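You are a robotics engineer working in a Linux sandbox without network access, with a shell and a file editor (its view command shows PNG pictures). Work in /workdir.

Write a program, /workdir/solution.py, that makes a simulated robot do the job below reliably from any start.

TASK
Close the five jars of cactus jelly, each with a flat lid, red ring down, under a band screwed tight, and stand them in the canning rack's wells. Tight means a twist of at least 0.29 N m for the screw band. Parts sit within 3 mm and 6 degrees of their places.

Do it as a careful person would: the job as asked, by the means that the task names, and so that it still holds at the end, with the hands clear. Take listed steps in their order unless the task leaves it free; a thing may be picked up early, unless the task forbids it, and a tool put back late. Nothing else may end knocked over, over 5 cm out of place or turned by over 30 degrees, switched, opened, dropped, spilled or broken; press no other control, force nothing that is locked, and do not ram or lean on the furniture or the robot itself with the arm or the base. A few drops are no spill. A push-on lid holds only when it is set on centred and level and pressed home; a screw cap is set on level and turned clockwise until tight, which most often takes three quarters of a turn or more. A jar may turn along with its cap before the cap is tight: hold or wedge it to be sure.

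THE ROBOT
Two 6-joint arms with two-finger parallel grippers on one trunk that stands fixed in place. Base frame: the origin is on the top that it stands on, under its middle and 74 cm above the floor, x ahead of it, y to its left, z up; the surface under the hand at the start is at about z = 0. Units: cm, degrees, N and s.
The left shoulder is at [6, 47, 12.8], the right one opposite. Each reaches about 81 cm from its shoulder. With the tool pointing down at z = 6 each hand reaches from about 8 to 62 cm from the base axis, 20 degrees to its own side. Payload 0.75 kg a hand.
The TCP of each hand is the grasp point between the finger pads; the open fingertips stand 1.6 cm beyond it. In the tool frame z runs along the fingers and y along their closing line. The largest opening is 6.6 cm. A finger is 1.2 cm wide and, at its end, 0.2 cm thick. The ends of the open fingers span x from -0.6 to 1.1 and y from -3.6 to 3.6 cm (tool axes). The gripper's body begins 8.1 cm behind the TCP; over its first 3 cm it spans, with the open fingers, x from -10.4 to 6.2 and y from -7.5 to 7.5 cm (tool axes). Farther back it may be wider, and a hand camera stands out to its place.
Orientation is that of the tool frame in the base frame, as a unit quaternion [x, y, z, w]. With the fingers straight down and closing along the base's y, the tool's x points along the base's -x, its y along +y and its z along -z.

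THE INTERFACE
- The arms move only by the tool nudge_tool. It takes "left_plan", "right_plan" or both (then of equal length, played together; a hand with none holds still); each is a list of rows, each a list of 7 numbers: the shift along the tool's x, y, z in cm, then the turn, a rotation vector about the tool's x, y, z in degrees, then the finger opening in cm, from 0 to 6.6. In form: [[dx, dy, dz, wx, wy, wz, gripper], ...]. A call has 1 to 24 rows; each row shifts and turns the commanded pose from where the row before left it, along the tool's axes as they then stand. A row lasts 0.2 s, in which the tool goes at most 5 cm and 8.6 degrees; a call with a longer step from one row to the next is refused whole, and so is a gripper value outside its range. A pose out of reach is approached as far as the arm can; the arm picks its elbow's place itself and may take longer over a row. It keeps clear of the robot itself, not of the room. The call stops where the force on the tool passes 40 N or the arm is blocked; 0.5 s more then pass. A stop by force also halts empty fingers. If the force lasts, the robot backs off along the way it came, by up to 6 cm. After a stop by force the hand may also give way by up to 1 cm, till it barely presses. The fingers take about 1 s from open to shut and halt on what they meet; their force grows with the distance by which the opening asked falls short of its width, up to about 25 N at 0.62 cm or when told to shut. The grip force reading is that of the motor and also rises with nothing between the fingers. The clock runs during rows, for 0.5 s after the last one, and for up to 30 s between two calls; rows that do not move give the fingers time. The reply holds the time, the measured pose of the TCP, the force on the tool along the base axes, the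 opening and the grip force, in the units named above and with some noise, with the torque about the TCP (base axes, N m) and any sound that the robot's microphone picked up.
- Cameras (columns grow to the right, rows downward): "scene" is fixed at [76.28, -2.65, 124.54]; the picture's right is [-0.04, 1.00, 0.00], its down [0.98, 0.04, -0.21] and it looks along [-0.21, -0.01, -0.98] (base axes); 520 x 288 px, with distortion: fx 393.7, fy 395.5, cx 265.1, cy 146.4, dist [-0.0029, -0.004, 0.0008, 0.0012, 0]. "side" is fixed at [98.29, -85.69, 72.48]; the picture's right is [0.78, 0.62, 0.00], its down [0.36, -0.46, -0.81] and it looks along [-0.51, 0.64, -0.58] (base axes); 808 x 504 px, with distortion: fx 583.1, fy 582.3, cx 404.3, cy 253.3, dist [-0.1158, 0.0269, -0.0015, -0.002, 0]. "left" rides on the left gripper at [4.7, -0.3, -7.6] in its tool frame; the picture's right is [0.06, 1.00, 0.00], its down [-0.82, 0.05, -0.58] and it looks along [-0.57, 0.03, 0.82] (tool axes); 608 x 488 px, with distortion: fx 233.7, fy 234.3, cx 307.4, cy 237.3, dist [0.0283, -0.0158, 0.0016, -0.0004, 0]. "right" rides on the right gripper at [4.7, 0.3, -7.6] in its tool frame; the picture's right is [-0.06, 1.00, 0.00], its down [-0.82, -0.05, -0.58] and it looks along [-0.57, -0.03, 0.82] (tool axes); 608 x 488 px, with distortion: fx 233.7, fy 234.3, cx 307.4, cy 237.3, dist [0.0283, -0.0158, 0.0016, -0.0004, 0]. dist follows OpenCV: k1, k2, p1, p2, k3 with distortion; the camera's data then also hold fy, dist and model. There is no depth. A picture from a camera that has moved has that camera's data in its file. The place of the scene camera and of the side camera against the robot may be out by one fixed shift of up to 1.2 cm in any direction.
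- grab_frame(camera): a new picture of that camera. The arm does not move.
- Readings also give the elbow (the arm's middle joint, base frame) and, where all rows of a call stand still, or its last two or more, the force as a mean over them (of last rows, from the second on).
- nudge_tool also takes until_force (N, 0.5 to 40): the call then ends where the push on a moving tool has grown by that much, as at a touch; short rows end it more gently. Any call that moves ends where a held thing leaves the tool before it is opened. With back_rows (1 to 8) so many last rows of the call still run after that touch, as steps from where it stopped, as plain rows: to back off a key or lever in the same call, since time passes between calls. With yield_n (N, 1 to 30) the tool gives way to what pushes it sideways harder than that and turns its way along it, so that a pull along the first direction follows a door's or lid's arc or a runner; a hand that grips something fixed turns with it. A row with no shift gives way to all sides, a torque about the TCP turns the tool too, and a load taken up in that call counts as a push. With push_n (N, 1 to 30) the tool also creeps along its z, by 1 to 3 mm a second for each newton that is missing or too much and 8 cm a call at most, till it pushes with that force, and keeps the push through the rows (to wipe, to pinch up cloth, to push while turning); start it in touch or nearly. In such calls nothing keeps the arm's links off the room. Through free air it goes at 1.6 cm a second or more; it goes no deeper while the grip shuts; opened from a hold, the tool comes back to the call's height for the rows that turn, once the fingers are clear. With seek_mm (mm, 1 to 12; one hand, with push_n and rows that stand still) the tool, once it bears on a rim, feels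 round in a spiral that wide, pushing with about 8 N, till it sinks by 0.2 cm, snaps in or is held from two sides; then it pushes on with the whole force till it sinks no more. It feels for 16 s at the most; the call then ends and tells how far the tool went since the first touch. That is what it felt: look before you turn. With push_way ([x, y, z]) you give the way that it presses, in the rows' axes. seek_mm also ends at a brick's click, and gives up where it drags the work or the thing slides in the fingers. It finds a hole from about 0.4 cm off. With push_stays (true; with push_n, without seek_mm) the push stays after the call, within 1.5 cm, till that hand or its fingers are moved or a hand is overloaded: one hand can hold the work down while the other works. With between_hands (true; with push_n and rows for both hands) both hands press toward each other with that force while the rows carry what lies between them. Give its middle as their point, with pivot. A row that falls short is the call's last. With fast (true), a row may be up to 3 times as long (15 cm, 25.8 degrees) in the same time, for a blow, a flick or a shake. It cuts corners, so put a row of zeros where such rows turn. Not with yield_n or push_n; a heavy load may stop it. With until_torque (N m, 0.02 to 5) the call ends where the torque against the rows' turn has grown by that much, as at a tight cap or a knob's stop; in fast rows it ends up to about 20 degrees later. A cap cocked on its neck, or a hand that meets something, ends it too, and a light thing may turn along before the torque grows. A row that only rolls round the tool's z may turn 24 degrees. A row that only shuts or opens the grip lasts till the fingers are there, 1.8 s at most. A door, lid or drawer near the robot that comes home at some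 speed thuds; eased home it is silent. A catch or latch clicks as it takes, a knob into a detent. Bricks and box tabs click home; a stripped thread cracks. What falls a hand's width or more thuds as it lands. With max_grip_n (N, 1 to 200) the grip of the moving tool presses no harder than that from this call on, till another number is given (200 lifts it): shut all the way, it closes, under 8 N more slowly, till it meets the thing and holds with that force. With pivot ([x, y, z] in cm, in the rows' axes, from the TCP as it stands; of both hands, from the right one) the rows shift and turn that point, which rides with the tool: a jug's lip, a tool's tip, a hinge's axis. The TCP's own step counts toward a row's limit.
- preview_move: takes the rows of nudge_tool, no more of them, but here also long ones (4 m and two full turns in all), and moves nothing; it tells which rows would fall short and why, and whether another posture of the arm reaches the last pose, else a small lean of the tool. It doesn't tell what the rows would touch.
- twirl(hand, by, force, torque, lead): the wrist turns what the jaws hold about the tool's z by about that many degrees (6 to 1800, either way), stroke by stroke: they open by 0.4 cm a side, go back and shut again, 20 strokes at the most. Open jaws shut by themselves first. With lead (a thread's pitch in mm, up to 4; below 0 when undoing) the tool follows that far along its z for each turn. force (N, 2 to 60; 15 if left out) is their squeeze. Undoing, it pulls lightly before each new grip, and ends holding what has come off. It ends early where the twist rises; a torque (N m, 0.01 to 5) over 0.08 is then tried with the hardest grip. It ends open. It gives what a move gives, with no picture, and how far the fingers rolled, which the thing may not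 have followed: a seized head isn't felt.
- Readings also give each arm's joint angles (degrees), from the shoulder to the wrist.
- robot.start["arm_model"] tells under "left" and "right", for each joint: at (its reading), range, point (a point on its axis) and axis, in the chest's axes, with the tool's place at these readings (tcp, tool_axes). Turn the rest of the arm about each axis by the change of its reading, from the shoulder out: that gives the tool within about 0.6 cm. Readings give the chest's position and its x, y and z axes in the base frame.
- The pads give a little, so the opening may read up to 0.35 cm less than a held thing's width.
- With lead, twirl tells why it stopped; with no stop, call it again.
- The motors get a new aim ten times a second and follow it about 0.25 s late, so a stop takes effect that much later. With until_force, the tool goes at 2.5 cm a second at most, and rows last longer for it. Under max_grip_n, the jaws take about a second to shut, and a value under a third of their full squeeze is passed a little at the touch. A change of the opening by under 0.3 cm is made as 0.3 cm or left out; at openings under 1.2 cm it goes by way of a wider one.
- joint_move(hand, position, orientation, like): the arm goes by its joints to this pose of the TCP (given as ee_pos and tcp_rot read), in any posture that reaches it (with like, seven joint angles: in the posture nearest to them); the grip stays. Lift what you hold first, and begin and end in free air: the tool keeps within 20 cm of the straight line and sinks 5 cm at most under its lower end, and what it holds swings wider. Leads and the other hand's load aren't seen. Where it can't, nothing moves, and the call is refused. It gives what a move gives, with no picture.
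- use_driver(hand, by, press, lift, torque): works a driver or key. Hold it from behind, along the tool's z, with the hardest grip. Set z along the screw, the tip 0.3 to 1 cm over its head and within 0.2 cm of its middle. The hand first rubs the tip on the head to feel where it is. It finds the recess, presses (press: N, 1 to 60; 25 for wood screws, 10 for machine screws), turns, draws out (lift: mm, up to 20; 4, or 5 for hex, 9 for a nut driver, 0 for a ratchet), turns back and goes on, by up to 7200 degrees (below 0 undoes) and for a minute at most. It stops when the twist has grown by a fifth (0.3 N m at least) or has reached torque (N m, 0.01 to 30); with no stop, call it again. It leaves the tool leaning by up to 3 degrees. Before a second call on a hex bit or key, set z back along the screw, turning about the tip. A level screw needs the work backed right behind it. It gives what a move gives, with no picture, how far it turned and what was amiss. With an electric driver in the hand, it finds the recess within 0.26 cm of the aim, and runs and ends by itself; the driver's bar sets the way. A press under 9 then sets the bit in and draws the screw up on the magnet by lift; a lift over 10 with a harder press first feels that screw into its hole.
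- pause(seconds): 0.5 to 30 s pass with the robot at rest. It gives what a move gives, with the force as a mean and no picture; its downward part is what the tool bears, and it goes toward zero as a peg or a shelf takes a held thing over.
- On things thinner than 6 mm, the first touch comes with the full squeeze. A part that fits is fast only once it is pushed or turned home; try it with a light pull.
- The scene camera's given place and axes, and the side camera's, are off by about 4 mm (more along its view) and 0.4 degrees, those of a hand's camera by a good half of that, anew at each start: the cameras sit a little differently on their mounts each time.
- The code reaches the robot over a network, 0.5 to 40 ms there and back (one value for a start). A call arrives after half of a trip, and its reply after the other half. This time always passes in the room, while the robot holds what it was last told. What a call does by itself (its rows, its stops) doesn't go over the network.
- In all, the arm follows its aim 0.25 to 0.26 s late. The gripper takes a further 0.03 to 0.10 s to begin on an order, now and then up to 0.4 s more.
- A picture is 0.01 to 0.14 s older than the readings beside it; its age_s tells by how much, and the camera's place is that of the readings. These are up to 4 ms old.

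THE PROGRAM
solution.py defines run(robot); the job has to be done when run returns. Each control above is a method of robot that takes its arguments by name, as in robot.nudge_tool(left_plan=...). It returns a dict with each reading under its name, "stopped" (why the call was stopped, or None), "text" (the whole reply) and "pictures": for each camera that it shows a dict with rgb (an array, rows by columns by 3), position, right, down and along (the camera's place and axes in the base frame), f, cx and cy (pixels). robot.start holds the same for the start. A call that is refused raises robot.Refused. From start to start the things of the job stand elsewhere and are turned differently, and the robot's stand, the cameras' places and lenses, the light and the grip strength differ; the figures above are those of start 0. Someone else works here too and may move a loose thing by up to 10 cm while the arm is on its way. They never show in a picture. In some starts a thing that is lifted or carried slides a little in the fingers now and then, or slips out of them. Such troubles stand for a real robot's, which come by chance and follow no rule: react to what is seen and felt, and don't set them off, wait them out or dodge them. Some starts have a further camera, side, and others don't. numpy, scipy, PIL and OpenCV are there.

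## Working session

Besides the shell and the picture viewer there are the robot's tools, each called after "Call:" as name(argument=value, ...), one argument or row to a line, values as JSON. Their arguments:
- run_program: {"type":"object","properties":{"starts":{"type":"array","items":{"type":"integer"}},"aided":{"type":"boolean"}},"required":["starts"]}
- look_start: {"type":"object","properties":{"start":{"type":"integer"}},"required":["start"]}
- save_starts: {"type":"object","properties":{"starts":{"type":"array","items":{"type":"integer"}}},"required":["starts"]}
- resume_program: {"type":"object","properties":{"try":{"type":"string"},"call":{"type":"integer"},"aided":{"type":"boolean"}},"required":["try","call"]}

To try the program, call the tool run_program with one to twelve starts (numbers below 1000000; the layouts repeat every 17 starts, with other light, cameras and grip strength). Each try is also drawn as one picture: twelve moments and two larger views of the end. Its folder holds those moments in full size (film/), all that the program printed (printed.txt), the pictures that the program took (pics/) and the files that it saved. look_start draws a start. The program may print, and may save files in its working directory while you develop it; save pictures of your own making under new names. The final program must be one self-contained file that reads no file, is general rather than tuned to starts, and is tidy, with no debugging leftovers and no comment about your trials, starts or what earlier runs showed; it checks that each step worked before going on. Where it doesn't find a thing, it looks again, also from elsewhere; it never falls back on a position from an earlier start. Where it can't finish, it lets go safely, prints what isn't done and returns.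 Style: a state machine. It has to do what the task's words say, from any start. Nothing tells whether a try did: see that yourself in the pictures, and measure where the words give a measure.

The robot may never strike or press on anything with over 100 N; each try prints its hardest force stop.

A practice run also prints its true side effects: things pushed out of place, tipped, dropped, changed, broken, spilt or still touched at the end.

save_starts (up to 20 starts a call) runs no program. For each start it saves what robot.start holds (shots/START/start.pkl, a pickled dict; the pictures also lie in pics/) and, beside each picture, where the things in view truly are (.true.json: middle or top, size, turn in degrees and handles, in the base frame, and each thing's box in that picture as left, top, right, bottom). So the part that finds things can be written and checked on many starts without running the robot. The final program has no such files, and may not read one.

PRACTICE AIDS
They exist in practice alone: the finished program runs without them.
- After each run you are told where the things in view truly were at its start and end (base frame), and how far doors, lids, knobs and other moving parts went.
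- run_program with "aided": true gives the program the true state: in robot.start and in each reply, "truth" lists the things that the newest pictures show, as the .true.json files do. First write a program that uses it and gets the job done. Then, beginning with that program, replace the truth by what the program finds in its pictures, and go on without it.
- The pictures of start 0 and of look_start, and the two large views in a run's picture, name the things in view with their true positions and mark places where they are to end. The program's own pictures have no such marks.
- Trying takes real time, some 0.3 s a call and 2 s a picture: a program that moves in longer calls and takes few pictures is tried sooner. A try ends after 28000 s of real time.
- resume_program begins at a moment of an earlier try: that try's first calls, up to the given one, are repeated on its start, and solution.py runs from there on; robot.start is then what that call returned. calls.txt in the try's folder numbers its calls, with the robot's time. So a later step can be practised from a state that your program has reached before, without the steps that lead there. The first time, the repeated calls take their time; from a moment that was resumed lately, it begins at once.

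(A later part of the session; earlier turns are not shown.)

```bash
cd /workdir && cat src/d_find.py src/e_room.py src/z_dev.py
```

```text
# ---------------------------------------------------------------- finding the parts

USUAL_TOP = {"lid": 2.58, "band": 2.65, "jar": 10.6}


def kind_by_colour(shot, centre, normal=UP):
    red, _, grey = colour_shares(shot, centre, normal, [0.6, 1.4, 2.1])
    _, gold_rim, grey_rim = colour_shares(shot, centre, normal, [3.0, 3.2, 3.4])
    if gold_rim > 0.35:
        return "band"
    if red > 0.15:
        return "jar"
    return "lid" if min(grey, grey_rim) > 0.5 else None


def parts_in(shot, kinds, height, rough=False):
    """The parts of these kinds that a picture shows with their tops near a height. Rough, while its tilt is unknown."""
    found = []
    for centre, score in zip(*round_things(shot, height, 36)):
        kind, distance = kind_by_colour(shot, centre), size(centre - shot.origin)
        if score > 0.45 and kind in kinds:
            part = locate(shot, kind, centre, UP, 1.0, 0.1 * distance if rough else 1.6, 8.0)
            part = part if rough or distance > 30 else locate_tilted(shot, part)
            if part.quality > 0.35 and part.shown > 0.4:
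                found.append(part)
    return found


def on_plane(shot, point, height):
    """Where the line of sight through a point meets a level plane."""
    way = point - shot.origin
    return shot.origin + way * (height - shot.origin[2]) / way[2]


def adjust(arm, shots, kinds):
    """Calibrates an arm by pictures of the parts as they lie."""
    places = {}
    for rough in (True, False):
        arm.model.sightings = []
        for shot in shots:
            arm.place(shot)
            for part in parts_in(shot, kinds, USUAL_TOP[kinds[0]], rough):
                at = on_plane(shot, part.centre, USUAL_TOP[part.kind])
                near = [key for key in places if key[0] == part.kind and apart(places[key], at) < 4.5]
                if part.shown > 0.6 and size(at - shot.origin) < (33 if rough else 38):
                    arm.note(shot, near[0] if near else (part.kind, at.tobytes()), USUAL_TOP[part.kind], part)
            if rough and arm.model.sightings:
                places = arm.model.calibrate()
    if len(arm.model.sightings) < 6:
        raise Trouble(f"the {arm.hand} camera sees too few parts to be calibrated")
    arm.model.calibrate()


# ---------------------------------------------------------------- the fixtures

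CARD_SIZE, CARD_LEAN = (30.4, 42.0), 28.0
MAT_SIZE, MAT_TOP = (32.8, 40.2), 1.0
BOARD_SIZE = (33.0, 27.6)
RACK_RADIUS, RACK_FLOOR = 12.3, 0.8
WELLS, WELL_CIRCLE, WELL_HEIGHT = 5, 8.33, 3.65


class Spot:
    """Where a fixture stands and how it is turned."""

    def __init__(self, x, y, yaw=0.0, quality=0.0):
        self.origin, self.yaw, self.axes, self.quality = np.array([x, y, 0.0]), yaw, turn(UP, yaw), quality

    def world(self, points):
        return np.asarray(points, float) @ self.axes.T + self.origin

    def local(self, points):
        return (np.asarray(points, float) - self.origin) @ self.axes

    def inside(self, point, extent):
        """How far a point lies inside the fixture's edge."""
        return float(np.min(np.array(extent) / 2 - np.abs(self.local(point)[:2])))


def frame_outline(length, width):
    """Points round a rectangle and the outward way at each."""
    run = np.linspace(-0.46, 0.46, 16)[:, None]
    sides = [(sign * a * depth / 2 + run * b * breadth, sign * a + 0 * run)
             for a, b, depth, breadth in ((EX, EY, length, width), (EY, EX, width, length)) for sign in (1, -1)]
    return np.vstack([side[0] for side in sides]), np.vstack([side[1] for side in sides])


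def outline(name):
    if name == "rack":
        return RACK_RADIUS * spokes(UP, 48) + RACK_FLOOR * UP, spokes(UP, 48)
    if name == "card":
        points, outward = frame_outline(*CARD_SIZE)
        lean, low = turn(EY, 90 - CARD_LEAN), points[:, 0] > -0.15 * CARD_SIZE[0]
        return (points[low] - CARD_SIZE[0] / 2 * EX) @ lean.T, outward[low] @ lean.T
    points, outward = frame_outline(*(MAT_SIZE if name == "mat" else BOARD_SIZE))
    return points + MAT_TOP * UP, outward


def fit_outline(shot, name, middle, spans):
    """Finds a pale fixture on the wooden top, by the step in colour round it; spans are x, y and turn."""
    points, outward = outline(name)
    r, g, b = np.moveaxis(cv2.GaussianBlur(shot.image, (0, 0), 0.8), 2, 0)
    warmth = np.where((r + g + b > 130) & (shot.clear > 0), (r - b + 2 * (r - g)) / (r + g + b + 30), np.nan)
    best, spans = np.array(middle, float), np.array(spans, float)
    for step in (1.2, 0.4, 0.15):
        steps = np.array([step, step, 2.5 * step])
        xs, ys, yaws = (at + gap * np.arange(-(span // gap), span // gap + 1) for at, span, gap in zip(best, spans, steps))
        places, found = np.array(list(itertools.product(xs, ys, [0.0])))[:, None], []
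        for yaw in yaws:
            inner, outer = (shot.pick(warmth, shot.project(places + (points + side * (0.3 + step / 2) * outward) @ turn(UP, yaw).T))
                            for side in (-1, 1))
            score = np.mean(np.tanh(np.nan_to_num(outer - inner) / 0.05), 1)
            found.append((score.max(), *places[score.argmax(), 0, :2], yaw))
        quality, *best = max(found)
        spans = np.minimum(spans, 1.5 * steps)
    return Spot(*best, quality)


def wells_of(rack):
    return [rack.world(WELL_CIRCLE * heading(72.0 * k) + WELL_HEIGHT * UP) for k in range(WELLS)]


def find_rack(shot, guess, span):
    """The rack's place by its plate, and its turn by its rings; of the five like turns, the nearest to the guess."""
    x, y = fit_outline(shot, "rack", (*guess.origin[:2], 0.0), (span, span, 0.0)).origin[:2]
    shifts = np.array(list(itertools.product(range(-6, 7, 2), repeat=2)))

    def rings_show(rack):
        drawn = [edge_pixels(shot, edge, well, UP, 40)[1:3] for well in wells_of(rack) for edge in EDGES["well"]]
        pixels, outward = np.concatenate(drawn, axis=1)
        strength = np.maximum(shot.edge_strength(pixels[:, None] + shifts, outward, GREY, 0, 1.4), 0)
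        return np.sum(shot.shows(pixels[:, None] + shifts) * strength / (strength + 4), 0).max()

    return max((Spot(x, y, guess.yaw + yaw) for yaw in np.arange(-36, 36, 1.5)), key=rings_show)


def wells_in(shot, rack, numbers=range(WELLS)):
    """The rings that a picture shows well, by their numbers."""
    seen = {k: locate(shot, "well", wells_of(rack)[k], UP, 0.8, 0.5, 1.0) for k in numbers}
    return {k: well for k, well in seen.items() if well.quality > 0.38 and well.shown > 0.5}


def rack_through(centres, weights, guess):
    """The rack whose wells lie nearest to these centres; a single well leaves its turn as guessed."""
    numbers = list(centres)
    given = np.array([centres[k][:2] for k in numbers])

    def misfit(x):
        gaps = (np.array(wells_of(Spot(*x)))[numbers, :2] - given) * np.array(weights)[:, None]
        return np.r_[gaps.ravel(), 0.02 * (x[2] - guess.yaw)]

    return Spot(*least_squares(misfit, [*guess.origin[:2], guess.yaw], loss="soft_l1", f_scale=0.06).x)


class Room:
    """The fixtures and the loose parts as they were last seen."""

    def __init__(self, scene):
        self.parts = []
        self.fit(scene)

    def fit(self, scene):
        self.card = fit_outline(scene, "card", (28, -5, 0), (14, 16, 24))
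        self.mat = fit_outline(scene, "mat", (52, 28, 0), (14, 14, 15))
        self.board = fit_outline(scene, "board", (52, -40, 0), (14, 14, 15))
        self.rack = fit_outline(scene, "rack", (50, -5, 0), (20, 20, 0))

    def floor(self, point):
        """The height of the surface under a point."""
        if max(self.mat.inside(point, MAT_SIZE), self.board.inside(point, BOARD_SIZE)) > 0:
            return MAT_TOP
        return RACK_FLOOR if apart(point, self.rack.origin) < RACK_RADIUS else 0.0

    def shift(self, by):
        self.card, self.mat, self.board, self.rack = (
            Spot(*(spot.origin + by)[:2], spot.yaw) for spot in (self.card, self.mat, self.board, self.rack))

    def card_distance(self, points):
        half = np.array([*CARD_SIZE, 1.0]) / 2
        return beyond(np.abs(self.card.local(points) @ turn(EY, 90 - CARD_LEAN) + half * [1, 0, 1]) - half).min()

    def distance(self, points, spare=()):
        """The least distance of these points from the card, the rack and the parts, but for the spared ones."""
        gaps = [self.card_distance(points)]
        gaps += [part.distance(points).min() for part in self.parts if part not in spare]
        if self.rack not in spare:
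            gaps.append(Part("rack", at_height(self.rack.origin, BULK["rack"][1])).distance(points).min())
        return float(min(gaps))

    def hide_card(self, shot):
        """Its drawings of bands and jars are not to be taken for parts."""
        points = self.card.world(box((-CARD_SIZE[0], 0), np.array([-0.5, 0.5]) * CARD_SIZE[1], (0, 0)) @ turn(EY, 90 - CARD_LEAN).T)
        ahead = points[unit(points - shot.origin) @ shot.axes[2] > 0.45]
        if len(ahead) > 2:
            shot.hide(ahead, 2)

    def of_kind(self, *kinds):
        return [part for part in self.parts if part.kind in kinds]

    def at(self, part):
        """What is now known to be in a part's place."""
        return next((known for known in self.of_kind(part.kind) if apart(known.centre, part.centre) < 3.5), part)

    def forget(self, *parts):
        self.parts = [part for part in self.parts if part not in parts]

    def learn(self, part):
        """Takes note of a part, in place of whatever was known to be there."""
        self.forget(*[known for known in self.parts if apart(known.centre + known.foot, part.centre + part.foot) < 2 * 3.5])
        self.parts.append(part)
        return part
import pickle, time, glob as _glob  # DEV
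np.set_printoptions(precision=2, suppress=True, linewidth=200)  # DEV
RESUME, STOP, T0, LINK, SHOTS = None, None, time.time(), [None], []  # DEV
NAMES = {"lid": "flat lid", "band": "screw band", "jar": "jelly jar", "closed jar": "screw band"}  # DEV
def log(*a):  # DEV
    with open("log.txt", "a") as f: _print(LINK[0].count if LINK[0] else 0, *a, file=f)  # DEV
import builtins; _print = builtins.print  # DEV
def print(*a):  # DEV
    log(*a)  # DEV
    if not str(a[0]).startswith("  !"): _print(LINK[0].count if LINK[0] else 0, *a)  # DEV
def keep(arm, shot):  # DEV
    SHOTS.append((arm.link.count, arm.hand, shot.origin, shot.axes, shot.tool, shot.q, arm.width, shot.focal, shot.middle, shot.dist, arm.held and (arm.held.kind, arm.held.centre, arm.held.normal)))  # DEV
    pickle.dump(SHOTS, open("shots.pkl", "wb"))  # DEV
def nearest_true(link, name, at):  # DEV
    return min([t for t in link.truth or [] if t["name"] == name], key=lambda t: size(np.array(t["centre"]) - at), default=None)  # DEV
def tell(job, tag, part, fresh=False):  # DEV
    text = ""  # DEV
    if fresh and job.link.truth: job.scene()  # DEV
    mid = part.centre - part.normal * {"lid": 0.18, "band": 0.83, "jar": 4.8, "closed jar": 0.83}[part.kind]  # DEV
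    t = nearest_true(job.link, NAMES[part.kind], mid)  # DEV
    if t: text = "| true %s d %s tilt %s" % (t["centre"], mid - t["centre"], t["tilt"])  # DEV
    log(tag, part.kind, part.centre, "lean %.1f q %.2f %.2f" % (part.lean, part.quality, part.shown), text)  # DEV
def angles(stroke):  # DEV
    link = stroke.arm.link  # DEV
    if not link.truth or not WATCH: return ""  # DEV
    link.call("grab_frame", camera="side" if "side" in WATCH else "scene")  # DEV
    j, b = nearest_true(link, "jelly jar", stroke.centre), nearest_true(link, "screw band", stroke.centre)  # DEV
    return "jar %s %s band %s %s" % (j["centre"], j["yaw"], b["centre"], b["yaw"])  # DEV
WATCH = ""  # DEV
def checkpoint(job, state):  # DEV
    LINK[0] = job.link  # DEV
    name = getattr(state, "func", state).__name__  # DEV
    log("==", name, "t %.0f real %.0f" % (job.link.reading["t"], time.time() - T0))  # DEV
    robot, reading = job.link.robot, job.link.reading  # DEV
    plays = [a.__dict__.pop("play", None) for a in (job.left, job.right)]  # DEV
    job.link.robot, job.link.reading = None, {k: v for k, v in reading.items() if k != "pictures"}  # DEV
    known = [a.known for a in (job.left, job.right)]  # DEV
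    job.left.known = job.right.known = (None, None)  # DEV
    pickle.dump((job, state), open("state_%d.pkl" % job.link.count, "wb"))  # DEV
    job.link.robot, job.link.reading = robot, reading  # DEV
    for a, play in zip((job.left, job.right), plays): a.__dict__.update({"play": play} if play else {})  # DEV
    if STOP and STOP(job, name): raise SystemExit  # DEV
def dev_run(robot):  # DEV
    if not RESUME: return run(robot)  # DEV
    job, state = pickle.load(open(sorted(_glob.glob("/workdir/runs/%s*/state_%d.pkl" % RESUME))[0], "rb"))  # DEV
    job.link.robot, job.link.truth = robot, robot.start.get("truth")  # DEV
    if EDIT: state = EDIT(job) or state  # DEV
    job.run(state)  # DEV
EDIT, HALT, PROBES = None, False, None  # DEV
def trace(job, arm, kind):  # DEV
    inner = arm.play  # DEV
    def play(rows, **options):  # DEV
        inner(rows, **options)  # DEV
        F, (p, r) = arm.read("contact_force"), arm.pose  # DEV
        job.link.call("grab_frame", camera=arm.hand)  # DEV
        t = nearest_true(job.link, NAMES[kind], p)  # DEV
        log("   ~ corner", p + r @ HEEL, "F", F, "w", arm.width, arm.read("finger_force"), "rows", len(rows), t and (t["centre"], t["tilt"]), [u["centre"] for u in job.link.truth if "rack" in u["name"]])  # DEV
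    arm.play = play  # DEV
```

```bash
cd /workdir && sed -n 1,400p src/f_job.py
```

```text
# ---------------------------------------------------------------- the job

JAR_HEIGHT, CLOSED_HEIGHT = BULK["jar"][1], BULK["closed jar"][1]
LID_RISE = 0.19  # a seated lid's top above the rim
JAR_WEIGHT, LID_SQUEEZE = 4.0, 9.0  # N
KINDS = ("jar", "lid", "band")  # in the order in which they are put together
TIGHT = 0.29  # N m
MOST_TROUBLES, MOST_SETBACKS = 40, 8  # in all, and without any progress between them
NECK_GRIP, BAND_GRIP = 1.4, 1.7  # below the top of an open jar, and of a closed one
ROOT_PITCHES, YAWS = (32.0, 44.0, 54.0, 62.0, 72.0), (0, 10, -10, 20, -20, 30, -30)
PRESS_POINT, PRESS_OPENING = np.array([0.2, 0.0, TIP_Z]), 6.25
# Views for calibration: ahead, aside, distance, pitch, roll and yaw.
VIEWS = [(-6, -6, 28, 0, 0, 0), (-4, 6, 26, 0, 60, 0), (0, 0, 24, 5, 130, 0), (0, -3, 24, 10, 60, 0), (8, 0, 26, 30, 0, 0),
         (0, -3, 24, 15, -60, 0), (-2, 2, 24, 5, -130, 0), (-3, -2, 22, 22, -55, 35), (-2, -3, 22, 28, 0, -30)]


class Grip:
    """Where a point of the tool goes, counted from the top of a part, and how the tool is turned.

    Its stops are the places that it passes there: how far ahead, and how far up."""

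    def __init__(self, point, offset, r, stops=((0.0, 0.0), (-3.0, 3.0))):
        self.point, self.offset, self.r = point, offset, r
        self.ahead = unit(cross(r[:, 1], UP))
        self.stops = [offset + ahead * self.ahead + up * UP for ahead, up in stops]


def lid_grips(yaw, normal, height):
    """A lid is wider than the fingertips open, so they come down beyond its middle and draw back round it."""
    for off, pitch in itertools.product((0, 20, -20, 40, -40), (28, 36, 44, 16)):
        tilt = swing(UP, normal)
        r = tilt @ attitude(yaw + off, pitch)
        depth = np.clip(height - 3.3 * abs(r[2, 1]) + 0.05, 0.3, 1.25)
        beyond_middle = (depth - 0.1) * np.tan((pitch + 11.3) * RADIAN) - 0.2
        yield Grip(HEEL, tilt @ (beyond_middle * heading(yaw + off) - depth * UP), r, ((0.0, 0.0), (1.7, 0.0), (1.7, 3.0)))


def band_grips(yaw, normal):
    """A band is pinched by its wall."""
    for off, pitch, side in itertools.product((0, 25, -25, 50, -50), (15, 3, 27), (1, -1)):
        r = swing(UP, normal) @ attitude(yaw + off, pitch)
        yield Grip(PAD, -side * 3.25 * r[:, 1] - (0.55 - 0.5 * np.sin(pitch * RADIAN)) * normal, r)


def neck_grips(yaw, pitch):
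    return [Grip(PAD, -NECK_GRIP * UP, attitude(yaw + off, pitch)) for off in YAWS]


def root_grips(yaw, pitch):
    """A closed jar is wider than the fingertips open, so they come down beyond it and their roots take its band."""
    return [Grip(ROOT, -BAND_GRIP * UP, attitude(yaw + off, pitch), ((0.0, 0.0), (0.0, 4.6))) for off in YAWS]


def crowding(gap):
    """The cost of having no more room than this."""
    return np.exp(-1.5 * np.maximum(gap, -5.0))


def levelled(r, held):
    """The tool's axes, turned so that what it holds is level."""
    return swing(r @ held.normal, UP) @ r


def seen_well(part, quality=0.4):
    return part.quality > quality and part.shown > 0.3


class Work(Part):
    """The jar that is being closed: the kind of part that is uppermost on it, and how far its band has been turned."""

    def __init__(self, centre, closed=False):
        super().__init__("jar", centre)
        self.top, self.strokes, self.tight = "band" if closed else "jar", int(closed), closed


class Job:
    """The states of the job. Each does one step, checks it, and gives the state that comes next."""

    def __init__(self, robot):
        self.link, self.room = Link(robot), Room(Shot(robot.start["pictures"]["scene"]))
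        self.arms = self.left, self.right = [Arm(self.link, hand, self.room) for hand in ("left", "right")]
        self.busy = self.left  # the arm that worked last
        self.station = None  # the spot of the mat where the jars are closed
        self.work = None
        self.stowed = {}  # the closed jars, by their wells
        self.free_twists = []  # what it takes to turn a band that is still loose
        self.troubles = self.setbacks = 0

    def run(self, state):
        while state:
            checkpoint(self, state)  # DEV
            try:
                state = state()
            except Trouble as trouble:
                state = self.recover(trouble)

    @property
    def change(self):
        """A step that has failed is tried again from another side."""
        return (0, 0, 12, -12, 22, -22)[self.setbacks % 6]

    # ------------------------------------------------------------ looking

    def make_way_for(self, arm):
        """One arm works at a time; the other waits on its own side."""
        (self.left if arm is self.right else self.right).park()
        self.busy = arm
        return arm

    def scene(self):
        return Shot(self.link.call("grab_frame", camera="scene")["pictures"]["scene"])

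    def domain(self, arm):
        """The fixture that an arm takes its parts from, and their kinds."""
        return (self.room.mat, ("lid", "band")) if arm is self.left else (self.room.board, ("jar",))

    def loose(self, kind):
        return [part for part in self.room.of_kind(kind) if part is not self.work]

    def missing(self, kind):
        """How many parts of a kind must be lying loose without being known."""
        used = self.work is not None and KINDS.index(kind) <= KINDS.index(self.work.top)
        held = sum(arm.held.kind in (kind, "closed jar") for arm in self.arms if arm.held)
        return WELLS - len(self.stowed) - used - held - len(self.loose(kind))

    def notice(self, shot, kinds):
        """Takes note of the loose parts that a picture shows near by. One too many is one that has been moved."""
        self.room.hide_card(shot)
        taken = [jar for jar in (self.work, *self.stowed.values()) if jar]
        found = [part for part in parts_in(shot, kinds, USUAL_TOP[kinds[0]] - 0.5) if part.shown > 0.55
                 and size(part.centre - shot.origin) < 40 and all(apart(part.centre, jar.centre) > 6 for jar in taken)]
        new = [part for part in found if all(apart(part.centre, known.centre) > 3.5 for known in self.loose(part.kind))]
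        for part in found:
            self.room.learn(part)
        for part in new:
            tell(self, "new", part)  # DEV
            unseen = [known for known in self.loose(part.kind) if known not in found and apart(known.centre, part.centre) < 12]
            if unseen and self.missing(part.kind) < 0:
                self.room.forget(min(unseen, key=lambda known: apart(known.centre, part.centre)))

    def search(self, arm):
        """Looks over an arm's side of the top, from place after place, till all its parts are known."""
        fixture, kinds = self.domain(arm)
        for ahead, aside in ((0, 0), (8, -9), (8, 9), (-10, 9), (-10, -9), (0, -22), (0, 22)):
            if max(map(self.missing, kinds)) > 0:
                place = fixture.world([ahead, aside, USUAL_TOP[kinds[0]]])
                self.notice(self.make_way_for(arm).view(place, 22, 15, yaw=self.change), kinds)

    def calibrate(self, arm):
        """Learns the errors of an arm's readings. Gives the rack and the parts as that arm sees them."""
        room, (fixture, kinds) = self.room, self.domain(arm)
        axes = turn(UP, arm.facing(fixture.origin))
        middle = at_height(arm.shoulder, USUAL_TOP[kinds[0]]) + min(apart(arm.shoulder, fixture.origin), 45) * axes[:, 0]
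        shots = [arm.view(middle + axes @ [ahead, aside, 0], *pose, study_fingers=True) for ahead, aside, *pose in VIEWS]
        for shot in shots:
            room.hide_card(shot)
        adjust(arm, shots, kinds)
        rack = room.rack
        for distance, pitch in ((24, 25), (20, 46)):
            shot = arm.view(at_height(rack.origin, WELL_HEIGHT), distance, pitch)
            rack = find_rack(shot, rack, 4.0)
            for k, well in wells_in(shot, rack).items():
                arm.note(shot, ("well", k), WELL_HEIGHT, well)
        places = arm.model.calibrate()
        wells = {key[1]: at for key, at in places.items() if key[0] == "well"}
        if len(wells) < 3:
            raise Trouble("the rack's wells are not seen")
        log("calibrated", arm.hand, len(arm.model.sightings), arm.model.error, arm.model.fitness, len(wells), rack.yaw)  # DEV
        arm.park()
        return rack_through(wells, np.ones(len(wells)), rack), [Part(key[0], at) for key, at in places.items() if key[0] in kinds]

    def join_frames(self, seen):
        """Each arm tells how far off the rack is, though not quite which way; together they tell where it is."""
        def misfit(x):
            return [apart(x, arm.shoulder) - apart(rack.origin, arm.shoulder) for arm, (rack, _) in seen.items()]

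        origin = at_height(least_squares(misfit, self.room.rack.origin[:2]).x, 0.0)
        log("scene shift", origin - self.room.rack.origin, origin)  # DEV
        self.room.shift(origin - self.room.rack.origin)
        for arm, (rack, parts) in seen.items():
            error = arm.facing(origin) - arm.facing(rack.origin)
            arm.model.error[0] += error * arm.model.axes[0, 2]
            for part in parts:
                self.room.learn(part.moved(arm.shoulder - turn(UP, error) @ arm.shoulder, turn(UP, error)))
            self.room.rack = Spot(*origin[:2], rack.yaw + error)
            log("  ", arm.hand, "%.2f %.2f" % (error, self.room.rack.yaw))  # DEV

    def examine(self, shot, part, reach=2.5):
        """Finds a part again in a picture from close by. Where it is gone, notes what is seen instead."""
        found = locate_tilted(shot, locate(shot, part.kind, part.centre, part.normal, reach, 0.6 * reach, 8.0))
        self.room.forget(part)
        tell(self, "examine", found)  # DEV
        if seen_well(found) and abs(found.centre[2] - part.centre[2]) < 1.8:
            if reach < 2 or kind_by_colour(shot, found.centre, found.normal) in (part.kind, None):
                return self.room.learn(found)
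        self.notice(shot, ("jar",) if part.kind == "jar" else ("lid", "band"))
        raise Trouble(f"the {part.kind} is not where it was")

    def measure_hold(self, arm, shot):
        """Finds how a part sits in the fingers, where it may have slid or swivelled, and masks it in the picture."""
        (p, r), held, fits = shot.tool, arm.held, []
        guess = held.moved(p, r)
        searches = [partial(locate_held, shot, held, 0.6, 6), partial(locate_held, shot, held, 1.5, 36)]
        if held.kind in ("lid", "band"):
            searches.insert(0, lambda: locate(shot, held.kind, guess.centre, guess.normal, 1.2, 0.8, 10.0).moved(-r.T @ p, r.T))
        for search in searches:
            found = search()
            log("hold", found.kind, "q %.2f %.2f" % (found.quality, found.shown), "moved", r @ (found.centre - held.centre), "%.1f" % angle_between(found.normal, held.normal), "w", arm.width, arm.read("finger_force"), "ahead/up", ((r @ (found.centre - HEEL)) @ np.array([cross(r[:, 1], UP), UP]).T), arm.touches(found))  # DEV
            fits += [found] if seen_well(found, 0.3) and arm.touches(found) else []
            if fits and fits[-1].quality > 0.45:
                break
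        if fits:
            arm.held = max(fits, key=lambda fit: fit.quality - 0.04 * size(fit.centre - held.centre))
            tell(self, "hold", arm.held.moved(p, r))  # DEV
            shot.hide(arm.held.moved(p, r).outline(), 4)
        return bool(fits)

    def check_hold(self, arm):
        shot = arm.look()
        if not (arm.gripping and (self.measure_hold(arm, shot) or arm.load)):
            raise Trouble(f"the {arm.held.kind} does not sit in the fingers as it should")
        return shot

    def top_of_work(self, arm):
        """The part that is uppermost on the jar in work, which may have been moved."""
        jar, others = self.work, [*self.stowed.values(), *self.loose("jar")]
        for distance, pitch in ((15, 20), (26, 15)):
            shot = arm.view(jar.centre, distance, pitch, yaw=self.change)
            self.room.hide_card(shot)
            tops = [top for top in parts_in(shot, KINDS, jar.centre[2] + 0.4) if abs(top.centre[2] - jar.centre[2]) < 2.5
                    and apart(top.centre, jar.centre) < 12 and all(apart(top.centre, other.centre) > 5 for other in others)]
            if tops:
                top = min(tops, key=lambda top: apart(top.centre, jar.centre))
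                log("work shows", top.kind, "off %.2f rise %.2f lean %.1f" % (apart(top.centre, jar.centre), top.centre[2] - jar.centre[2], top.lean))  # DEV
                tell(self, "top", top)  # DEV
                return top, shot
        if self.setbacks > 2:
            self.room.forget(self.work)
            self.work = None
        raise Trouble("the jar in work is not seen")

    # ------------------------------------------------------------ planning

    def room_for(self, arm, part, grip, spare=()):
        """How much room an arm has in a grip, and on the last bit of the way to it."""
        return min(arm.room_at(arm.posture(grip.point, part.centre + stop, grip.r), (part, *spare)) for stop in grip.stops)

    def best_grip(self, arm, parts, grips, spare=(), enough=0.75 * BERTH):
        """The first of these parts and its grips that has enough room, or else the one with the most."""
        tried = []
        for part in parts:
            for grip in grips(part):
                tried.append((self.room_for(arm, part, grip, spare), part, grip))
                if tried[-1][0] > enough:
                    return part, grip
        gap, part, grip = max(tried, key=lambda option: option[0], default=(-1, None, None))
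        log("  ! little room", arm.hand, "%.2f" % gap)  # DEV
        if gap < 0:
            raise Trouble(f"the {arm.hand} hand has no room to take the next part" if tried else "a part is missing")
        return part, grip

    def jar_in(self, well):
        return Part("closed jar", at_height(wells_of(self.room.rack)[well], RACK_FLOOR + CLOSED_HEIGHT))

    def waiting_jars(self):
        """The open jars in the order in which they are taken: those that crowd the rack go first."""
        return sorted(self.loose("jar"), key=lambda jar: apart(jar.centre, self.room.rack.origin))

    def gaps_round(self, jar):
        """By arm and pitch, the room in each grip on a closed jar: to the card, each well's jar and each waiting jar."""
        others, tables = [*map(self.jar_in, range(WELLS)), *self.waiting_jars()], {}
        for arm, pitch in itertools.product((self.left, self.right), ROOT_PITCHES):
            table = [np.full(1 + len(others), -np.inf)]
            for grip in root_grips(arm.facing(jar.centre), pitch):
                postures = [arm.posture(grip.point, jar.centre + stop, grip.r) for stop in grip.stops]
                if all(q is not None for q in postures):
                    points = np.vstack([arm.bulk(q) for q in postures])
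                    gaps = [self.room.card_distance(points) - 0.5, *(other.distance(points).min() + 0.3 for other in others)]
                    table.append(np.minimum(gaps, min(min(0.12 * (q[2] - 22), 1.0 + 0.1 * abs(q[4])) for q in postures)))
            tables[arm, pitch] = np.array(table)
        return tables

    def next_move(self, closed_jar, stands_in):
        """Plans the least crowded way to fill the rack, and gives its first move: the well, the arm and its pitch.

        A jar that neither arm can take all the way is handed over in a well that both reach."""
        free, waiting = set(range(WELLS)) - set(self.stowed), 1 + WELLS + np.arange(len(self.waiting_jars()))
        places = {well: self.gaps_round(self.jar_in(well)) for well in free}
        places.update(here=self.gaps_round(closed_jar), station=self.gaps_round(Part("closed jar", self.station + CLOSED_HEIGHT * UP)))

        @cache
        def move(source, well, filled):
            standing = [0, *(1 + k for k in (*self.stowed, *filled)), *waiting[len(filled):]]
            costs = {(arm, pitch): 0.1 + 0.002 * pitch + sum(crowding(places[end][arm, pitch][:, standing].min(1).max()) for end in (source, well))
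                     for arm, pitch in places[well]}
            way = min(costs, key=costs.get)
            return 0.0 if source == "here" and well == stands_in else costs[way], well, *way

        def filling(well, filled):
            source = "station" if filled else "here"
            ways = [[move(source, well, filled)]] + [[move(source, via, filled), move(via, well, filled)] for via in free - filled - {well, stands_in if not filled else None}]
            return min(ways, key=cost)

        def cost(moves):
            return sum(step[0] for step in moves)

        plan = min(([step for n, well in enumerate(order) for step in filling(well, frozenset(order[:n]))]
                    for order in itertools.permutations(free)), key=cost)
        log("plan", [("%.2f" % c, w, a.hand[0], int(p)) for c, w, a, p in plan])  # DEV
        return plan[0][1:]

    def room_to_deliver(self, arm, spot, pitch):
        jar = Part("jar", spot + JAR_HEIGHT * UP)
        return max(self.room_for(arm, jar, grip, self.room.parts) for grip in neck_grips(arm.facing(spot), pitch)[:5])

    def station_cost(self, spot):
        if self.left.posture(PAD, spot + 17 * UP, attitude(self.left.facing(spot))) is None:
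            return np.inf
        lids = sorted(apart(lid.centre, spot) for lid in self.loose("lid")) + [np.inf] * 2
        gaps = [2 * (lids[0] - 6.5), lids[1] - 10.5, max(self.room_to_deliver(self.right, spot, pitch) for pitch in (40, 50))]
        return crowding(np.array(gaps)).sum() + 0.1 * len(self.bands_near(spot))

    def bands_near(self, spot):
        return [band for band in self.loose("band") if apart(band.centre, spot) < 8.5]

    def free_spot(self):
        """The spot of the mat with the most room round it."""
        spots = self.room.mat.world(box(*np.outer(np.array(MAT_SIZE) / 2 - 4.6, [-1, 1]), (MAT_TOP, MAT_TOP)))
        others = [self.station, self.station + 2 * EY, *(part.centre for part in self.room.parts)]
        return max(spots, key=lambda spot: min(11.0, *(apart(spot, at) for at in others))
                   - 0.03 * abs(apart(spot, self.left.shoulder) - 42))

    def carrying_attitude(self, arm, place):
        """The tool's axes for setting down what it holds, from the side that has room; level, if it can be held so."""
        r = arm.pose[1] if arm.held.kind == "closed jar" else levelled(arm.pose[1], arm.held)
        yaw = arm.facing(place) - bearing(cross(r[:, 1], UP))
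        top = place + BULK[arm.held.kind][1] * UP
        held, arm.held = arm.held, None
        gaps = {off: arm.room_at(arm.posture(held.centre, top, turn(UP, yaw + off) @ r), [self.work]) for off in (*YAWS, 40, -40)}
        arm.held = held
        return turn(UP, yaw + max(gaps, key=lambda off: min(gaps[off], BERTH))) @ r

    # ------------------------------------------------------------ getting ready

    def survey(self):
        for arm in (self.right, self.left):
            arm.park()
        self.room.fit(self.scene())
        self.join_frames({arm: self.calibrate(arm) for arm in self.arms})
        for arm in self.arms:
            self.search(arm)
        return self.choose_station

    def choose_station(self):
        """The jars are closed near the corner of the mat that both hands reach; the mat keeps them from turning."""
        corner = np.array([3.8, 3.8, 0.0]) - np.array([*MAT_SIZE, 0.0]) / 2
        spots = [self.room.mat.world(corner + [x, y, MAT_TOP]) for x in (0, 1.5, 3.5, 6) for y in (0, 2)]
        self.station = min(spots, key=self.station_cost)
        log("station", self.station, len(self.room.parts))  # DEV
        return self.next_step

    def next_step(self):
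        """Goes on with the jar in work, or else makes room for the next one and fetches it."""
        if self.work:
            return self.inspect_station
        if len(self.stowed) == WELLS or not self.loose("jar"):
            return self.finish
        if self.left.held and self.left.held.kind == "band":
            return self.put_aside
        for band in self.bands_near(self.station):
            if not self.left.held:
                return partial(self.take_band, band, self.put_aside)
        crowded = any(apart(lid.centre, self.station) < 14 for lid in self.loose("lid"))
        return self.take_lid if crowded and not self.left.held else self.take_jar

    def set_down(self, arm, spot):
        """Stands what an arm holds on a spot and takes the hand away. Gives the part as it then stands."""
        def top(r):
            return spot - UP * ((np.vstack([arm.held.outline(), FINGER]) - arm.held.centre) @ r[2]).min()

        kind, r = arm.held.kind, self.carrying_attitude(arm, spot)
        arm.travel(arm.held.centre, top(r) + 3 * UP, r)
        if kind != "closed jar" and self.measure_hold(arm, arm.look()):
            r = levelled(r, arm.held)
        arm.put(arm.held.centre, top(r) + 0.6 * UP, r, step=0.8, exact=0.2)
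        arm.put(arm.held.centre, top(r) + (0.1 - 0.09 * arm.load) * UP, step=0.25, learn=False)
        self.leave(arm)
        return Part(kind, spot + BULK[kind][1] * UP)

    @staticmethod
    def leave(arm):
        """Lets go of what has been set down, and takes the fingers off it the way they came."""
        kind, ahead = arm.held.kind, unit(cross(arm.aim[1][:, 1], UP))
        if arm.load:
            arm.load = 0.0
            arm.shift(0.1 * UP, learn=False)
        arm.let_go(2.0 if kind == "band" else OPEN)
        way = {"jar": -2.5 * ahead, "lid": 1.5 * ahead}.get(kind, 1.5 * UP)
```

```bash
cd /workdir && sed -n 400,800p src/f_job.py
```

```text
        way = {"jar": -2.5 * ahead, "lid": 1.5 * ahead}.get(kind, 1.5 * UP)
        arm.shift(way, step=0.5, learn=False)
        arm.shift(3.2 * UP - (kind == "jar") * 2.5 * ahead, step=0.9)

    def put_aside(self):
        self.room.learn(self.set_down(self.make_way_for(self.left), self.free_spot()))
        return self.next_step

    # ------------------------------------------------------------ the open jar

    def take_jar(self):
        arm = self.make_way_for(self.right)
        rooms = {pitch: min(self.room_to_deliver(arm, self.station, pitch), BERTH) for pitch in (40, 45, 35, 50, 55, 60)}
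        pitches = sorted(rooms, key=lambda pitch: -rooms[pitch])[:3]

        def grips(jar):
            return [grip for pitch in pitches for grip in neck_grips(arm.facing(jar.centre) + self.change, pitch)]

        arm.open()
        jar = self.best_grip(arm, self.waiting_jars(), grips)[0]
        shot = arm.view(jar.centre, 18, 22, yaw=self.change)
        self.notice(shot, ("jar",))
        jar, grip = self.best_grip(arm, [self.examine(shot, self.room.at(jar))], grips)
        arm.travel(PAD, jar.centre + grip.offset - 3 * grip.ahead + 3 * UP, grip.r)
        jar = self.examine(arm.look(), jar, 1.2)
        arm.put(PAD, jar.centre + grip.offset - 2 * grip.ahead, step=1.0, exact=0.08)
        arm.put(PAD, jar.centre + grip.offset, step=0.5)
        if arm.fingers(5.6) < 6.1:
            raise Trouble("the fingers have missed the jar's neck")
        self.room.forget(jar)
        arm.hold(Part("jar", jar.centre), JAR_WEIGHT)
        arm.shift(3 * UP, step=1.0)
        self.check_hold(arm)
        return partial(self.bring_jar, arm)

    def bring_jar(self, arm):
        closed = arm.held.kind == "closed jar"
        self.set_down(arm, self.station)
        self.work = self.room.learn(Work(self.station + JAR_HEIGHT * UP, closed))
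        self.setbacks *= closed
        return self.inspect_station

    # ------------------------------------------------------------ closing it

    def inspect_station(self):
        """Sees how far the jar in work has got, and whether the last part sits right."""
        arm, jar = self.make_way_for(self.left), self.work
        if not arm.held:
            arm.open()
        top, shot = self.top_of_work(arm)
        off, rise = apart(top.centre, jar.centre), top.centre[2] - jar.centre[2]
        if KINDS.index(top.kind) > KINDS.index(jar.top):
            self.setbacks = 0
        jar.top, held = top.kind, arm.held and arm.held.kind
        if top.kind == "jar":
            jar.centre = top.centre
            return {None: self.take_lid, "lid": self.set_lid}.get(held, self.put_aside)
        if top.kind == "lid":
            if off > 3 or rise < 0.3 and off < 0.8:
                jar.centre, off = at_height(top.centre, jar.centre[2]), 0.0
            if off < 0.3 and top.lean < 4:
                return {None: self.take_band, "band": self.set_band}.get(held, self.put_aside)
            return self.put_aside if held else partial(self.take_lid, top)
        if held:
            return self.put_aside
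        bare = colour_shares(shot, top.centre, top.normal, [0.6, 1.4, 2.1])[0] > 0.3
        if not jar.strokes and (bare or top.lean > 6 or 0.8 < off < 3):
            return partial(self.take_band, top)
        jar.centre = at_height(top.centre, jar.centre[2])
        return self.inspect_closed_jar if jar.tight and rise < 0.75 else partial(self.tighten, top)

    def choose(self, kind, part, grips):
        """The given part, or else the loose one nearest to the station, and a grip on it."""
        self.make_way_for(self.left).open()
        if part is None and not self.loose(kind):
            self.search(self.left)
        parts = [part] if part else sorted(self.loose(kind), key=lambda part: apart(part.centre, self.station))
        return self.best_grip(self.left, parts, grips, self.under(part))

    def under(self, part):
        """The jar that a part lies on, if any."""
        return [self.work] if part and self.work and apart(part.centre, self.work.centre) < 4 else []

    def recheck(self, part, reach=2.5):
        """Looks at a lid or band from where the hand is. One that lies on the jar is not a loose part."""
        shot = self.left.look()
        if self.under(part):
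            found = locate_tilted(shot, locate(shot, part.kind, part.centre, part.normal, 1.2, 0.8, 8.0))
            return found if seen_well(found) else part
        return self.examine(shot, part, reach)

    def take_lid(self, lid=None):
        def grips(lid):
            """A lid that lies askew on the jar is best taken along the way that it has strayed."""
            normal, height = lid.normal if lid.lean > 4 else UP, max(lid.centre[2] - self.room.floor(lid.centre), 0.36)
            if self.under(lid):
                strayed = wrap(2 * (bearing(self.work.centre - lid.centre) - arm.facing(lid.centre))) / 2
                yield from itertools.islice(lid_grips(arm.facing(lid.centre) + strayed, normal, 0.8), 4)
            yield from lid_grips(arm.facing(lid.centre) + self.change, normal, 0.36 if self.under(lid) else height)

        arm = self.left
        lid, grip = self.choose("lid", lid, grips)
        arm.travel(HEEL, lid.centre + 3.2 * UP, grip.r)
        lid = self.recheck(lid)
        grip = self.best_grip(arm, [lid], grips, self.under(lid))[1]
        at, beyond_it = lid.centre + grip.offset, 1.7 * unit(cross(grip.r[:, 1], lid.normal))
        arm.put(HEEL, at + beyond_it + 1.6 * UP, grip.r, step=1.0, exact=0.1)
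        arm.put(HEEL, at + beyond_it, step=0.5, exact=0.1)
        arm.put(HEEL, at, step=0.4)
        log("at", arm.pose[0] + arm.pose[1] @ HEEL - at, arm.read("contact_force"))  # DEV
        if arm.fingers(5.6, force=LID_SQUEEZE) < 6.0:
            log("w", arm.width)  # DEV
            raise Trouble("the fingers have missed the lid")
        self.room.forget(lid)
        arm.hold(lid)
        arm.shift(3 * UP, step=1.0)
        self.check_hold(arm)
        return self.set_lid if self.work else self.next_step

    def over_jar(self, kind):
        """Brings the held part over the jar, and measures both; the jar shows a top of this kind."""
        arm, top = self.left, self.work.centre
        r = self.carrying_attitude(arm, top)
        arm.travel(arm.held.centre, top + 4.0 * UP + (2.5 if kind == "jar" else 1.5) * cross(r[:, 1], UP), r, exact=0.2)
        found = locate(self.check_hold(arm), kind, top + (kind == "lid") * LID_RISE * UP, UP, 1.0, 0.4, 2.0)
        log("under it", found.centre - top, "q %.2f %.2f" % (found.quality, found.shown))  # DEV
        if found.quality < 0.4 or found.shown < 0.2:
            raise Trouble("the jar is not where it was")
        self.work.centre = at_height(found.centre, top[2])

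    def lower_on_jar(self, height, above, beside=0.0):
        """Levels the held part a little above the jar, and lowers it till its top is this much higher than the rim."""
        arm, top = self.left, self.work.centre + beside + height * UP
        arm.put(arm.held.centre, top + above * UP, levelled(arm.aim[1], arm.held), step=0.8, exact=0.05)
        arm.put(arm.held.centre, top, step=0.3, exact=0.08)
        log("lowered", arm.carried.centre - top, arm.read("contact_force"))  # DEV

    def set_lid(self):
        arm = self.left
        self.over_jar("jar")
        self.lower_on_jar(LID_RISE + 0.1, 1.4)
        self.leave(arm)
        return self.inspect_station

    def take_band(self, band=None, then=None):
        def grips(band):
            return band_grips(arm.facing(band.centre) + self.change, band.normal)

        arm = self.left
        band, grip = self.choose("band", band, grips)
        arm.travel(PAD, band.centre + 4.5 * UP + 0.5 * grip.ahead, grip.r)
        band = self.recheck(band)
        arm.opening = 2.6
        grip = self.best_grip(arm, [band], grips, self.under(band))[1]
        arm.travel(PAD, band.centre + grip.offset + 2 * band.normal, grip.r, (band, *self.under(band)), exact=0.12)
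        arm.put(PAD, band.centre + grip.offset, step=0.6, exact=0.08)
        if not 0.4 < arm.fingers(0.0) < 1.3:
            log("w", arm.width)  # DEV
            raise Trouble("the fingers have missed the band's wall")
        self.room.forget(band)
        arm.hold(band)
        arm.shift(3 * UP, step=1.0)
        self.check_hold(arm)
        return then or (self.inspect_station if self.under(band) else self.set_band)

    def set_band(self):
        """A band whose wall catches on the lid swivels in the fingers; it is then tried again, nearer to that side."""
        arm, beside = self.left, np.zeros(3)
        self.over_jar("lid")
        for _ in range(3):
            self.lower_on_jar(1.25, 0.85, beside)
            self.check_hold(arm)
            if arm.carried.lean < 3.5:
                break
            beside -= 0.15 * unit(at_height(arm.carried.normal, 0.0))
            arm.shift(1.2 * UP, step=0.5)
        else:
            raise Trouble("the band catches on the lid")
        self.leave(arm)
        return self.inspect_station

    def tighten(self, band):
        """One stroke of the wrist, with the fingertips pressed on the band's flange."""
        jar = self.work
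        if jar.strokes > 7:
            raise Trouble("the band does not get tight")
        stroke = Stroke(self.left, band, self.free_twists)
        stroke.press()
        jar.strokes += 1
        jar.tight = stroke.turn(jar.strokes == 1, 28.0 if jar.strokes < 4 else 32.0)
        return self.inspect_station

    # ------------------------------------------------------------ standing it in the rack

    def take_closed_jar(self, well, arm, pitch):
        self.make_way_for(arm).open()
        self.check_rack(arm, well)
        jar = Part("closed jar", self.work.centre + (CLOSED_HEIGHT - JAR_HEIGHT) * UP)
        grip = self.best_grip(arm, [jar], lambda jar: root_grips(arm.facing(jar.centre), pitch), (self.work, self.room.rack))[1]
        clear = max(grip.r[2] @ (ROOT - PAD), 0.0)
        for back, up, reach in ((6.0, 5.0, 2.0), (0.07 * (pitch - 30), 2.5, 0.8)):
            arm.travel(ROOT, jar.centre - back * grip.ahead + (clear + up) * UP, grip.r, [self.work], exact=0.15)
            band = locate(arm.look(), "band", jar.centre, UP, reach, 0.4 * reach, 2.0)
            log("closed", band.centre - jar.centre, "q %.2f %.2f" % (band.quality, band.shown))  # DEV
            if not seen_well(band):
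                raise Trouble("the closed jar is not where it was")
            jar.centre = band.centre
        arm.put(ROOT, jar.centre + (clear + 0.3) * UP, step=0.7, exact=0.06)
        arm.put(ROOT, jar.centre + 0.3 * UP, step=0.35, exact=0.1)
        arm.put(ROOT, jar.centre + grip.offset, step=0.3)
        log("at", arm.pose[0] + arm.pose[1] @ ROOT - jar.centre - grip.offset, arm.read("contact_force"))  # DEV
        if not 5.9 < arm.fingers(5.0) < 6.5:
            log("w", arm.width)  # DEV
            raise Trouble("the fingers have missed the closed jar")
        self.room.forget(self.work)
        self.work = None
        arm.hold(jar, JAR_WEIGHT)
        arm.held.centre -= EY * arm.held.centre[1]
        arm.shift(4.2 * UP, step=0.6)
        return partial(self.stow, arm, well, pitch)

    def check_rack(self, arm, well):
        """Measures the rack from where the hand will come to this well; if it has been moved, finds it again."""
        room, free = self.room, [k for k in range(WELLS) if k not in self.stowed]
        for distance, pitch, yaw in ((19, 35, 0), (22, 40, 15), (16, 45, -15)):
            shot = arm.view(wells_of(room.rack)[well], distance, pitch, yaw=yaw + self.change)
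            for jar in (self.work, *self.stowed.values()):
                shot.hide(jar.outline(), 3)
            wells = wells_in(shot, room.rack, free)
            if well in wells or len(wells) > 2:
                break
        else:
            self.move_rack(find_rack(arm.view(at_height(room.rack.origin, WELL_HEIGHT), 30, 20), room.rack, 11.0))
            raise Trouble("the well is not where it was")
        before = wells_of(room.rack)[well]  # DEV
        self.move_rack(rack_through({k: ring.centre for k, ring in wells.items()},
                                    [ring.quality * (2 if k == well else 1) for k, ring in wells.items()], room.rack))
        log("well", well, wells_of(room.rack)[well], "moved", wells_of(room.rack)[well] - before, well in wells and wells[well].centre - wells_of(room.rack)[well], {k: round(float(w.quality), 2) for k, w in wells.items()})  # DEV

    def move_rack(self, rack):
        self.room.rack = rack
        for well, jar in self.stowed.items():
            jar.centre = self.jar_in(well).centre

    def stow(self, arm, well, pitch):
        """The jar hides its ring from the camera, so the hand feels whether it goes in, and tries beside if not."""
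        ring, foot = wells_of(self.room.rack)[well], arm.held.foot
        held, arm.held = arm.held, None
        grip = self.best_grip(arm, [self.jar_in(well)], lambda jar: root_grips(arm.facing(ring), pitch), [self.room.rack])[1]
        arm.held = held
        arm.travel(foot, ring + 2.0 * UP, levelled(grip.r, held))
        for ahead, aside in ((0.1, 0), (0.6, 0), (-0.35, 0), (0.1, 0.55), (0.1, -0.55), (1.1, 0)):
            beside = ahead * grip.ahead + aside * cross(UP, grip.ahead)
            arm.put(foot, ring + beside + 0.8 * UP, step=0.5, exact=0.07)
            arm.put(foot, ring + beside - 1.5 * UP, step=0.3, learn=False)
            log("probe", beside, "foot", arm.carried.foot - ring, "F", arm.read("contact_force"), arm.width)  # DEV
            if arm.carried.foot[2] < ring[2] - 0.7:
                break
            arm.shift(2.3 * UP, step=0.5, learn=False)
        else:
            raise Trouble("the jar does not go into its ring")
        spot = at_height(arm.carried.foot, RACK_FLOOR)
        arm.put(foot, spot - 0.2 * UP, step=0.3, learn=False)
        log("down", arm.carried.foot - spot, "F", arm.read("contact_force"))  # DEV
        self.work = self.room.learn(Work(spot + JAR_HEIGHT * UP, closed=True))
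        self.leave(arm)
        return self.inspect_closed_jar

    def inspect_closed_jar(self):
        """Sees where the closed jar stands. Once it is in its well, looks over the station for the next."""
        band = self.top_of_work(self.busy)[0]
        if band.lean > 6:
            raise Trouble("the closed jar stands askew")
        self.work.centre = band.centre - (CLOSED_HEIGHT - JAR_HEIGHT) * UP
        stands_in = next((well for well in range(WELLS) if apart(band.centre, self.jar_in(well).centre) < 1.0
                          and abs(band.centre[2] - self.jar_in(well).centre[2]) < 0.5), None)
        well, arm, pitch = self.next_move(Part("closed jar", band.centre), stands_in)
        if well != stands_in:
            return partial(self.take_closed_jar, well, arm, pitch)
        self.stowed[well] = self.room.learn(self.jar_in(well))
        self.work, self.setbacks = None, 0
        if len(self.stowed) < WELLS:
            self.notice(self.busy.view(self.station, 26, 20), ("lid", "band"))
        return self.next_step

    # ------------------------------------------------------------ troubles, and the end

    def recover(self, trouble):
        print("Trouble:", trouble)
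        self.troubles, self.setbacks = self.troubles + 1, self.setbacks + 1
        if HALT: return None  # DEV
        if self.troubles > MOST_TROUBLES + 3 or self.setbacks > MOST_SETBACKS + 3:
            for arm in self.arms:
                arm.release()
            return self.report
        return self.regroup

    def regroup(self):
        """Gets the hands clear, finds out what they still hold, and picks the job up from there."""
        for arm in self.arms:
            if arm.held and not arm.gripping:
                if arm.held.kind == "closed jar":
                    foot = arm.carried.foot
                    self.work = self.room.learn(Work(at_height(foot, self.room.floor(foot) + JAR_HEIGHT), closed=True))
                arm.held, arm.load = None, 0.0
            arm.withdraw()
        given_up = self.troubles > MOST_TROUBLES or self.setbacks > MOST_SETBACKS
        for arm in self.arms:
            if arm.load:
                return partial(self.bring_jar, arm)
        if self.left.held and (given_up or self.setbacks > 3):
            return self.put_aside
        if given_up:
            return self.finish
        if self.station is None:
            return self.survey
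        return self.inspect_closed_jar if self.work and self.work.tight else self.take_stock

    def take_stock(self):
        if self.work:
            self.work.top = self.top_of_work(self.make_way_for(self.left))[0].kind
        for arm in self.arms:
            self.search(arm)
        return self.next_step

    def finish(self):
        if self.left.held:
            self.put_aside()
        for arm in (self.busy, *self.arms):
            arm.park()
        return self.report

    def report(self):
        undone = WELLS - len(self.stowed)
        print(f"Not done: {undone} of the jars do not stand closed in the rack." if undone else "All jars stand closed in the rack.")


class Stroke:
    """Turns a band by friction: the open fingertips press on its flange while the wrist rolls."""

    FIRST, LAST, LIGHT = -162.0, 160.0, 18.0

    def __init__(self, arm, band, free_twists):
        self.arm, self.centre, self.yaw, self.free_twists = arm, band.centre, arm.facing(band.centre), free_twists
        self.roll, self.force = self.FIRST, 0.0
        self.shift, self.tilt, self.miss = np.zeros((3, 3))

    def command(self, roll, force):
        arm, r = self.arm, to_matrix(self.tilt) @ attitude(self.yaw, 0.0, roll)
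        near = arm.q + np.eye(6)[5] * (self.roll - roll) * np.sign(arm.model.axes[5, 2])
        q = arm.model.solve(self.centre + self.shift - r @ PRESS_POINT, r, near, PRESS_POINT)[0]
        return q + arm.lead(q, np.array([0, 1, 1, 0, 0, 0]) * min(force / 4, 1), force)

    def step(self, by, force):
        """Rolls on, then trims the pose by what is felt. Gives the twist against the roll."""
        arm, count = self.arm, max(2, int(abs(by) / 8) + 1)
        commands = [self.command(self.roll + by * k / count, self.force + (force - self.force) * k / count) for k in range(1, count + 1)]
        arm.send(commands + commands[-1:] * 3)
        self.roll, self.force = self.roll + by, force
        (p, r), torque = arm.pose, arm.read("ft_torque")
        self.miss = p + r @ PRESS_POINT - self.centre
        self.tilt += 0.3 * r[:, 0] * (torque @ r[:, 0])
        self.shift = np.r_[self.shift[:2] - 0.3 * self.miss[:2], self.miss[2]]
        log("  roll %4d %2d" % (self.roll, force), "e", self.miss, "F", arm.read("contact_force"), "T", torque @ r, angles(self))  # DEV
        return -float(torque @ r[:, 2])

    def press(self):
        arm, r = self.arm, attitude(self.yaw, 0.0, self.FIRST)
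        arm.travel(PRESS_POINT, self.centre + 3 * UP, r, exact=0.15)
        band = locate(arm.look(), "band", self.centre, UP, 1.0, 0.5, 3.0)
        log("band", band.centre - self.centre, band.quality)  # DEV
        if not seen_well(band):
            raise Trouble("the band is not where it was")
        self.centre = band.centre
        arm.fingers(PRESS_OPENING)
        arm.put(PRESS_POINT, self.centre + 0.6 * UP, step=0.8, exact=0.06)
        arm.put(PRESS_POINT, self.centre, step=0.2, learn=False)
        self.step(0, 8.0)
        self.step(0, self.LIGHT)

    def turn(self, first, force):
        """Tells whether the band is tight. Where it gets stiff, the hand goes on in short steps and presses harder."""
        stiff = []
        while self.roll < self.LAST and size(self.miss[:2]) < 0.65 and len(stiff) < 10:
            twist = self.step(min(10 if stiff else 30, self.LAST - self.roll), force if stiff else self.LIGHT)
            if first and self.roll < self.FIRST + 130:
                self.free_twists.append(twist)
            else:
                twist -= np.median(self.free_twists or 0.12)
                stiff = [*stiff, twist] if twist > 0.12 else []
            if len(stiff) > 3 and np.median(stiff[-4:]) > TIGHT + 0.05:
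                break
        self.step(0, 0.0)
        self.arm.put(PRESS_POINT, self.centre + 3 * UP, attitude(self.yaw, 0.0, self.roll), step=1.0)
        log("twists", np.array(stiff), np.median(self.free_twists or 0.12))  # DEV
        return len(stiff) > 3 and np.median(stiff[-4:]) > TIGHT


def run(robot):
    job = Job(robot)
    job.run(job.survey)
```

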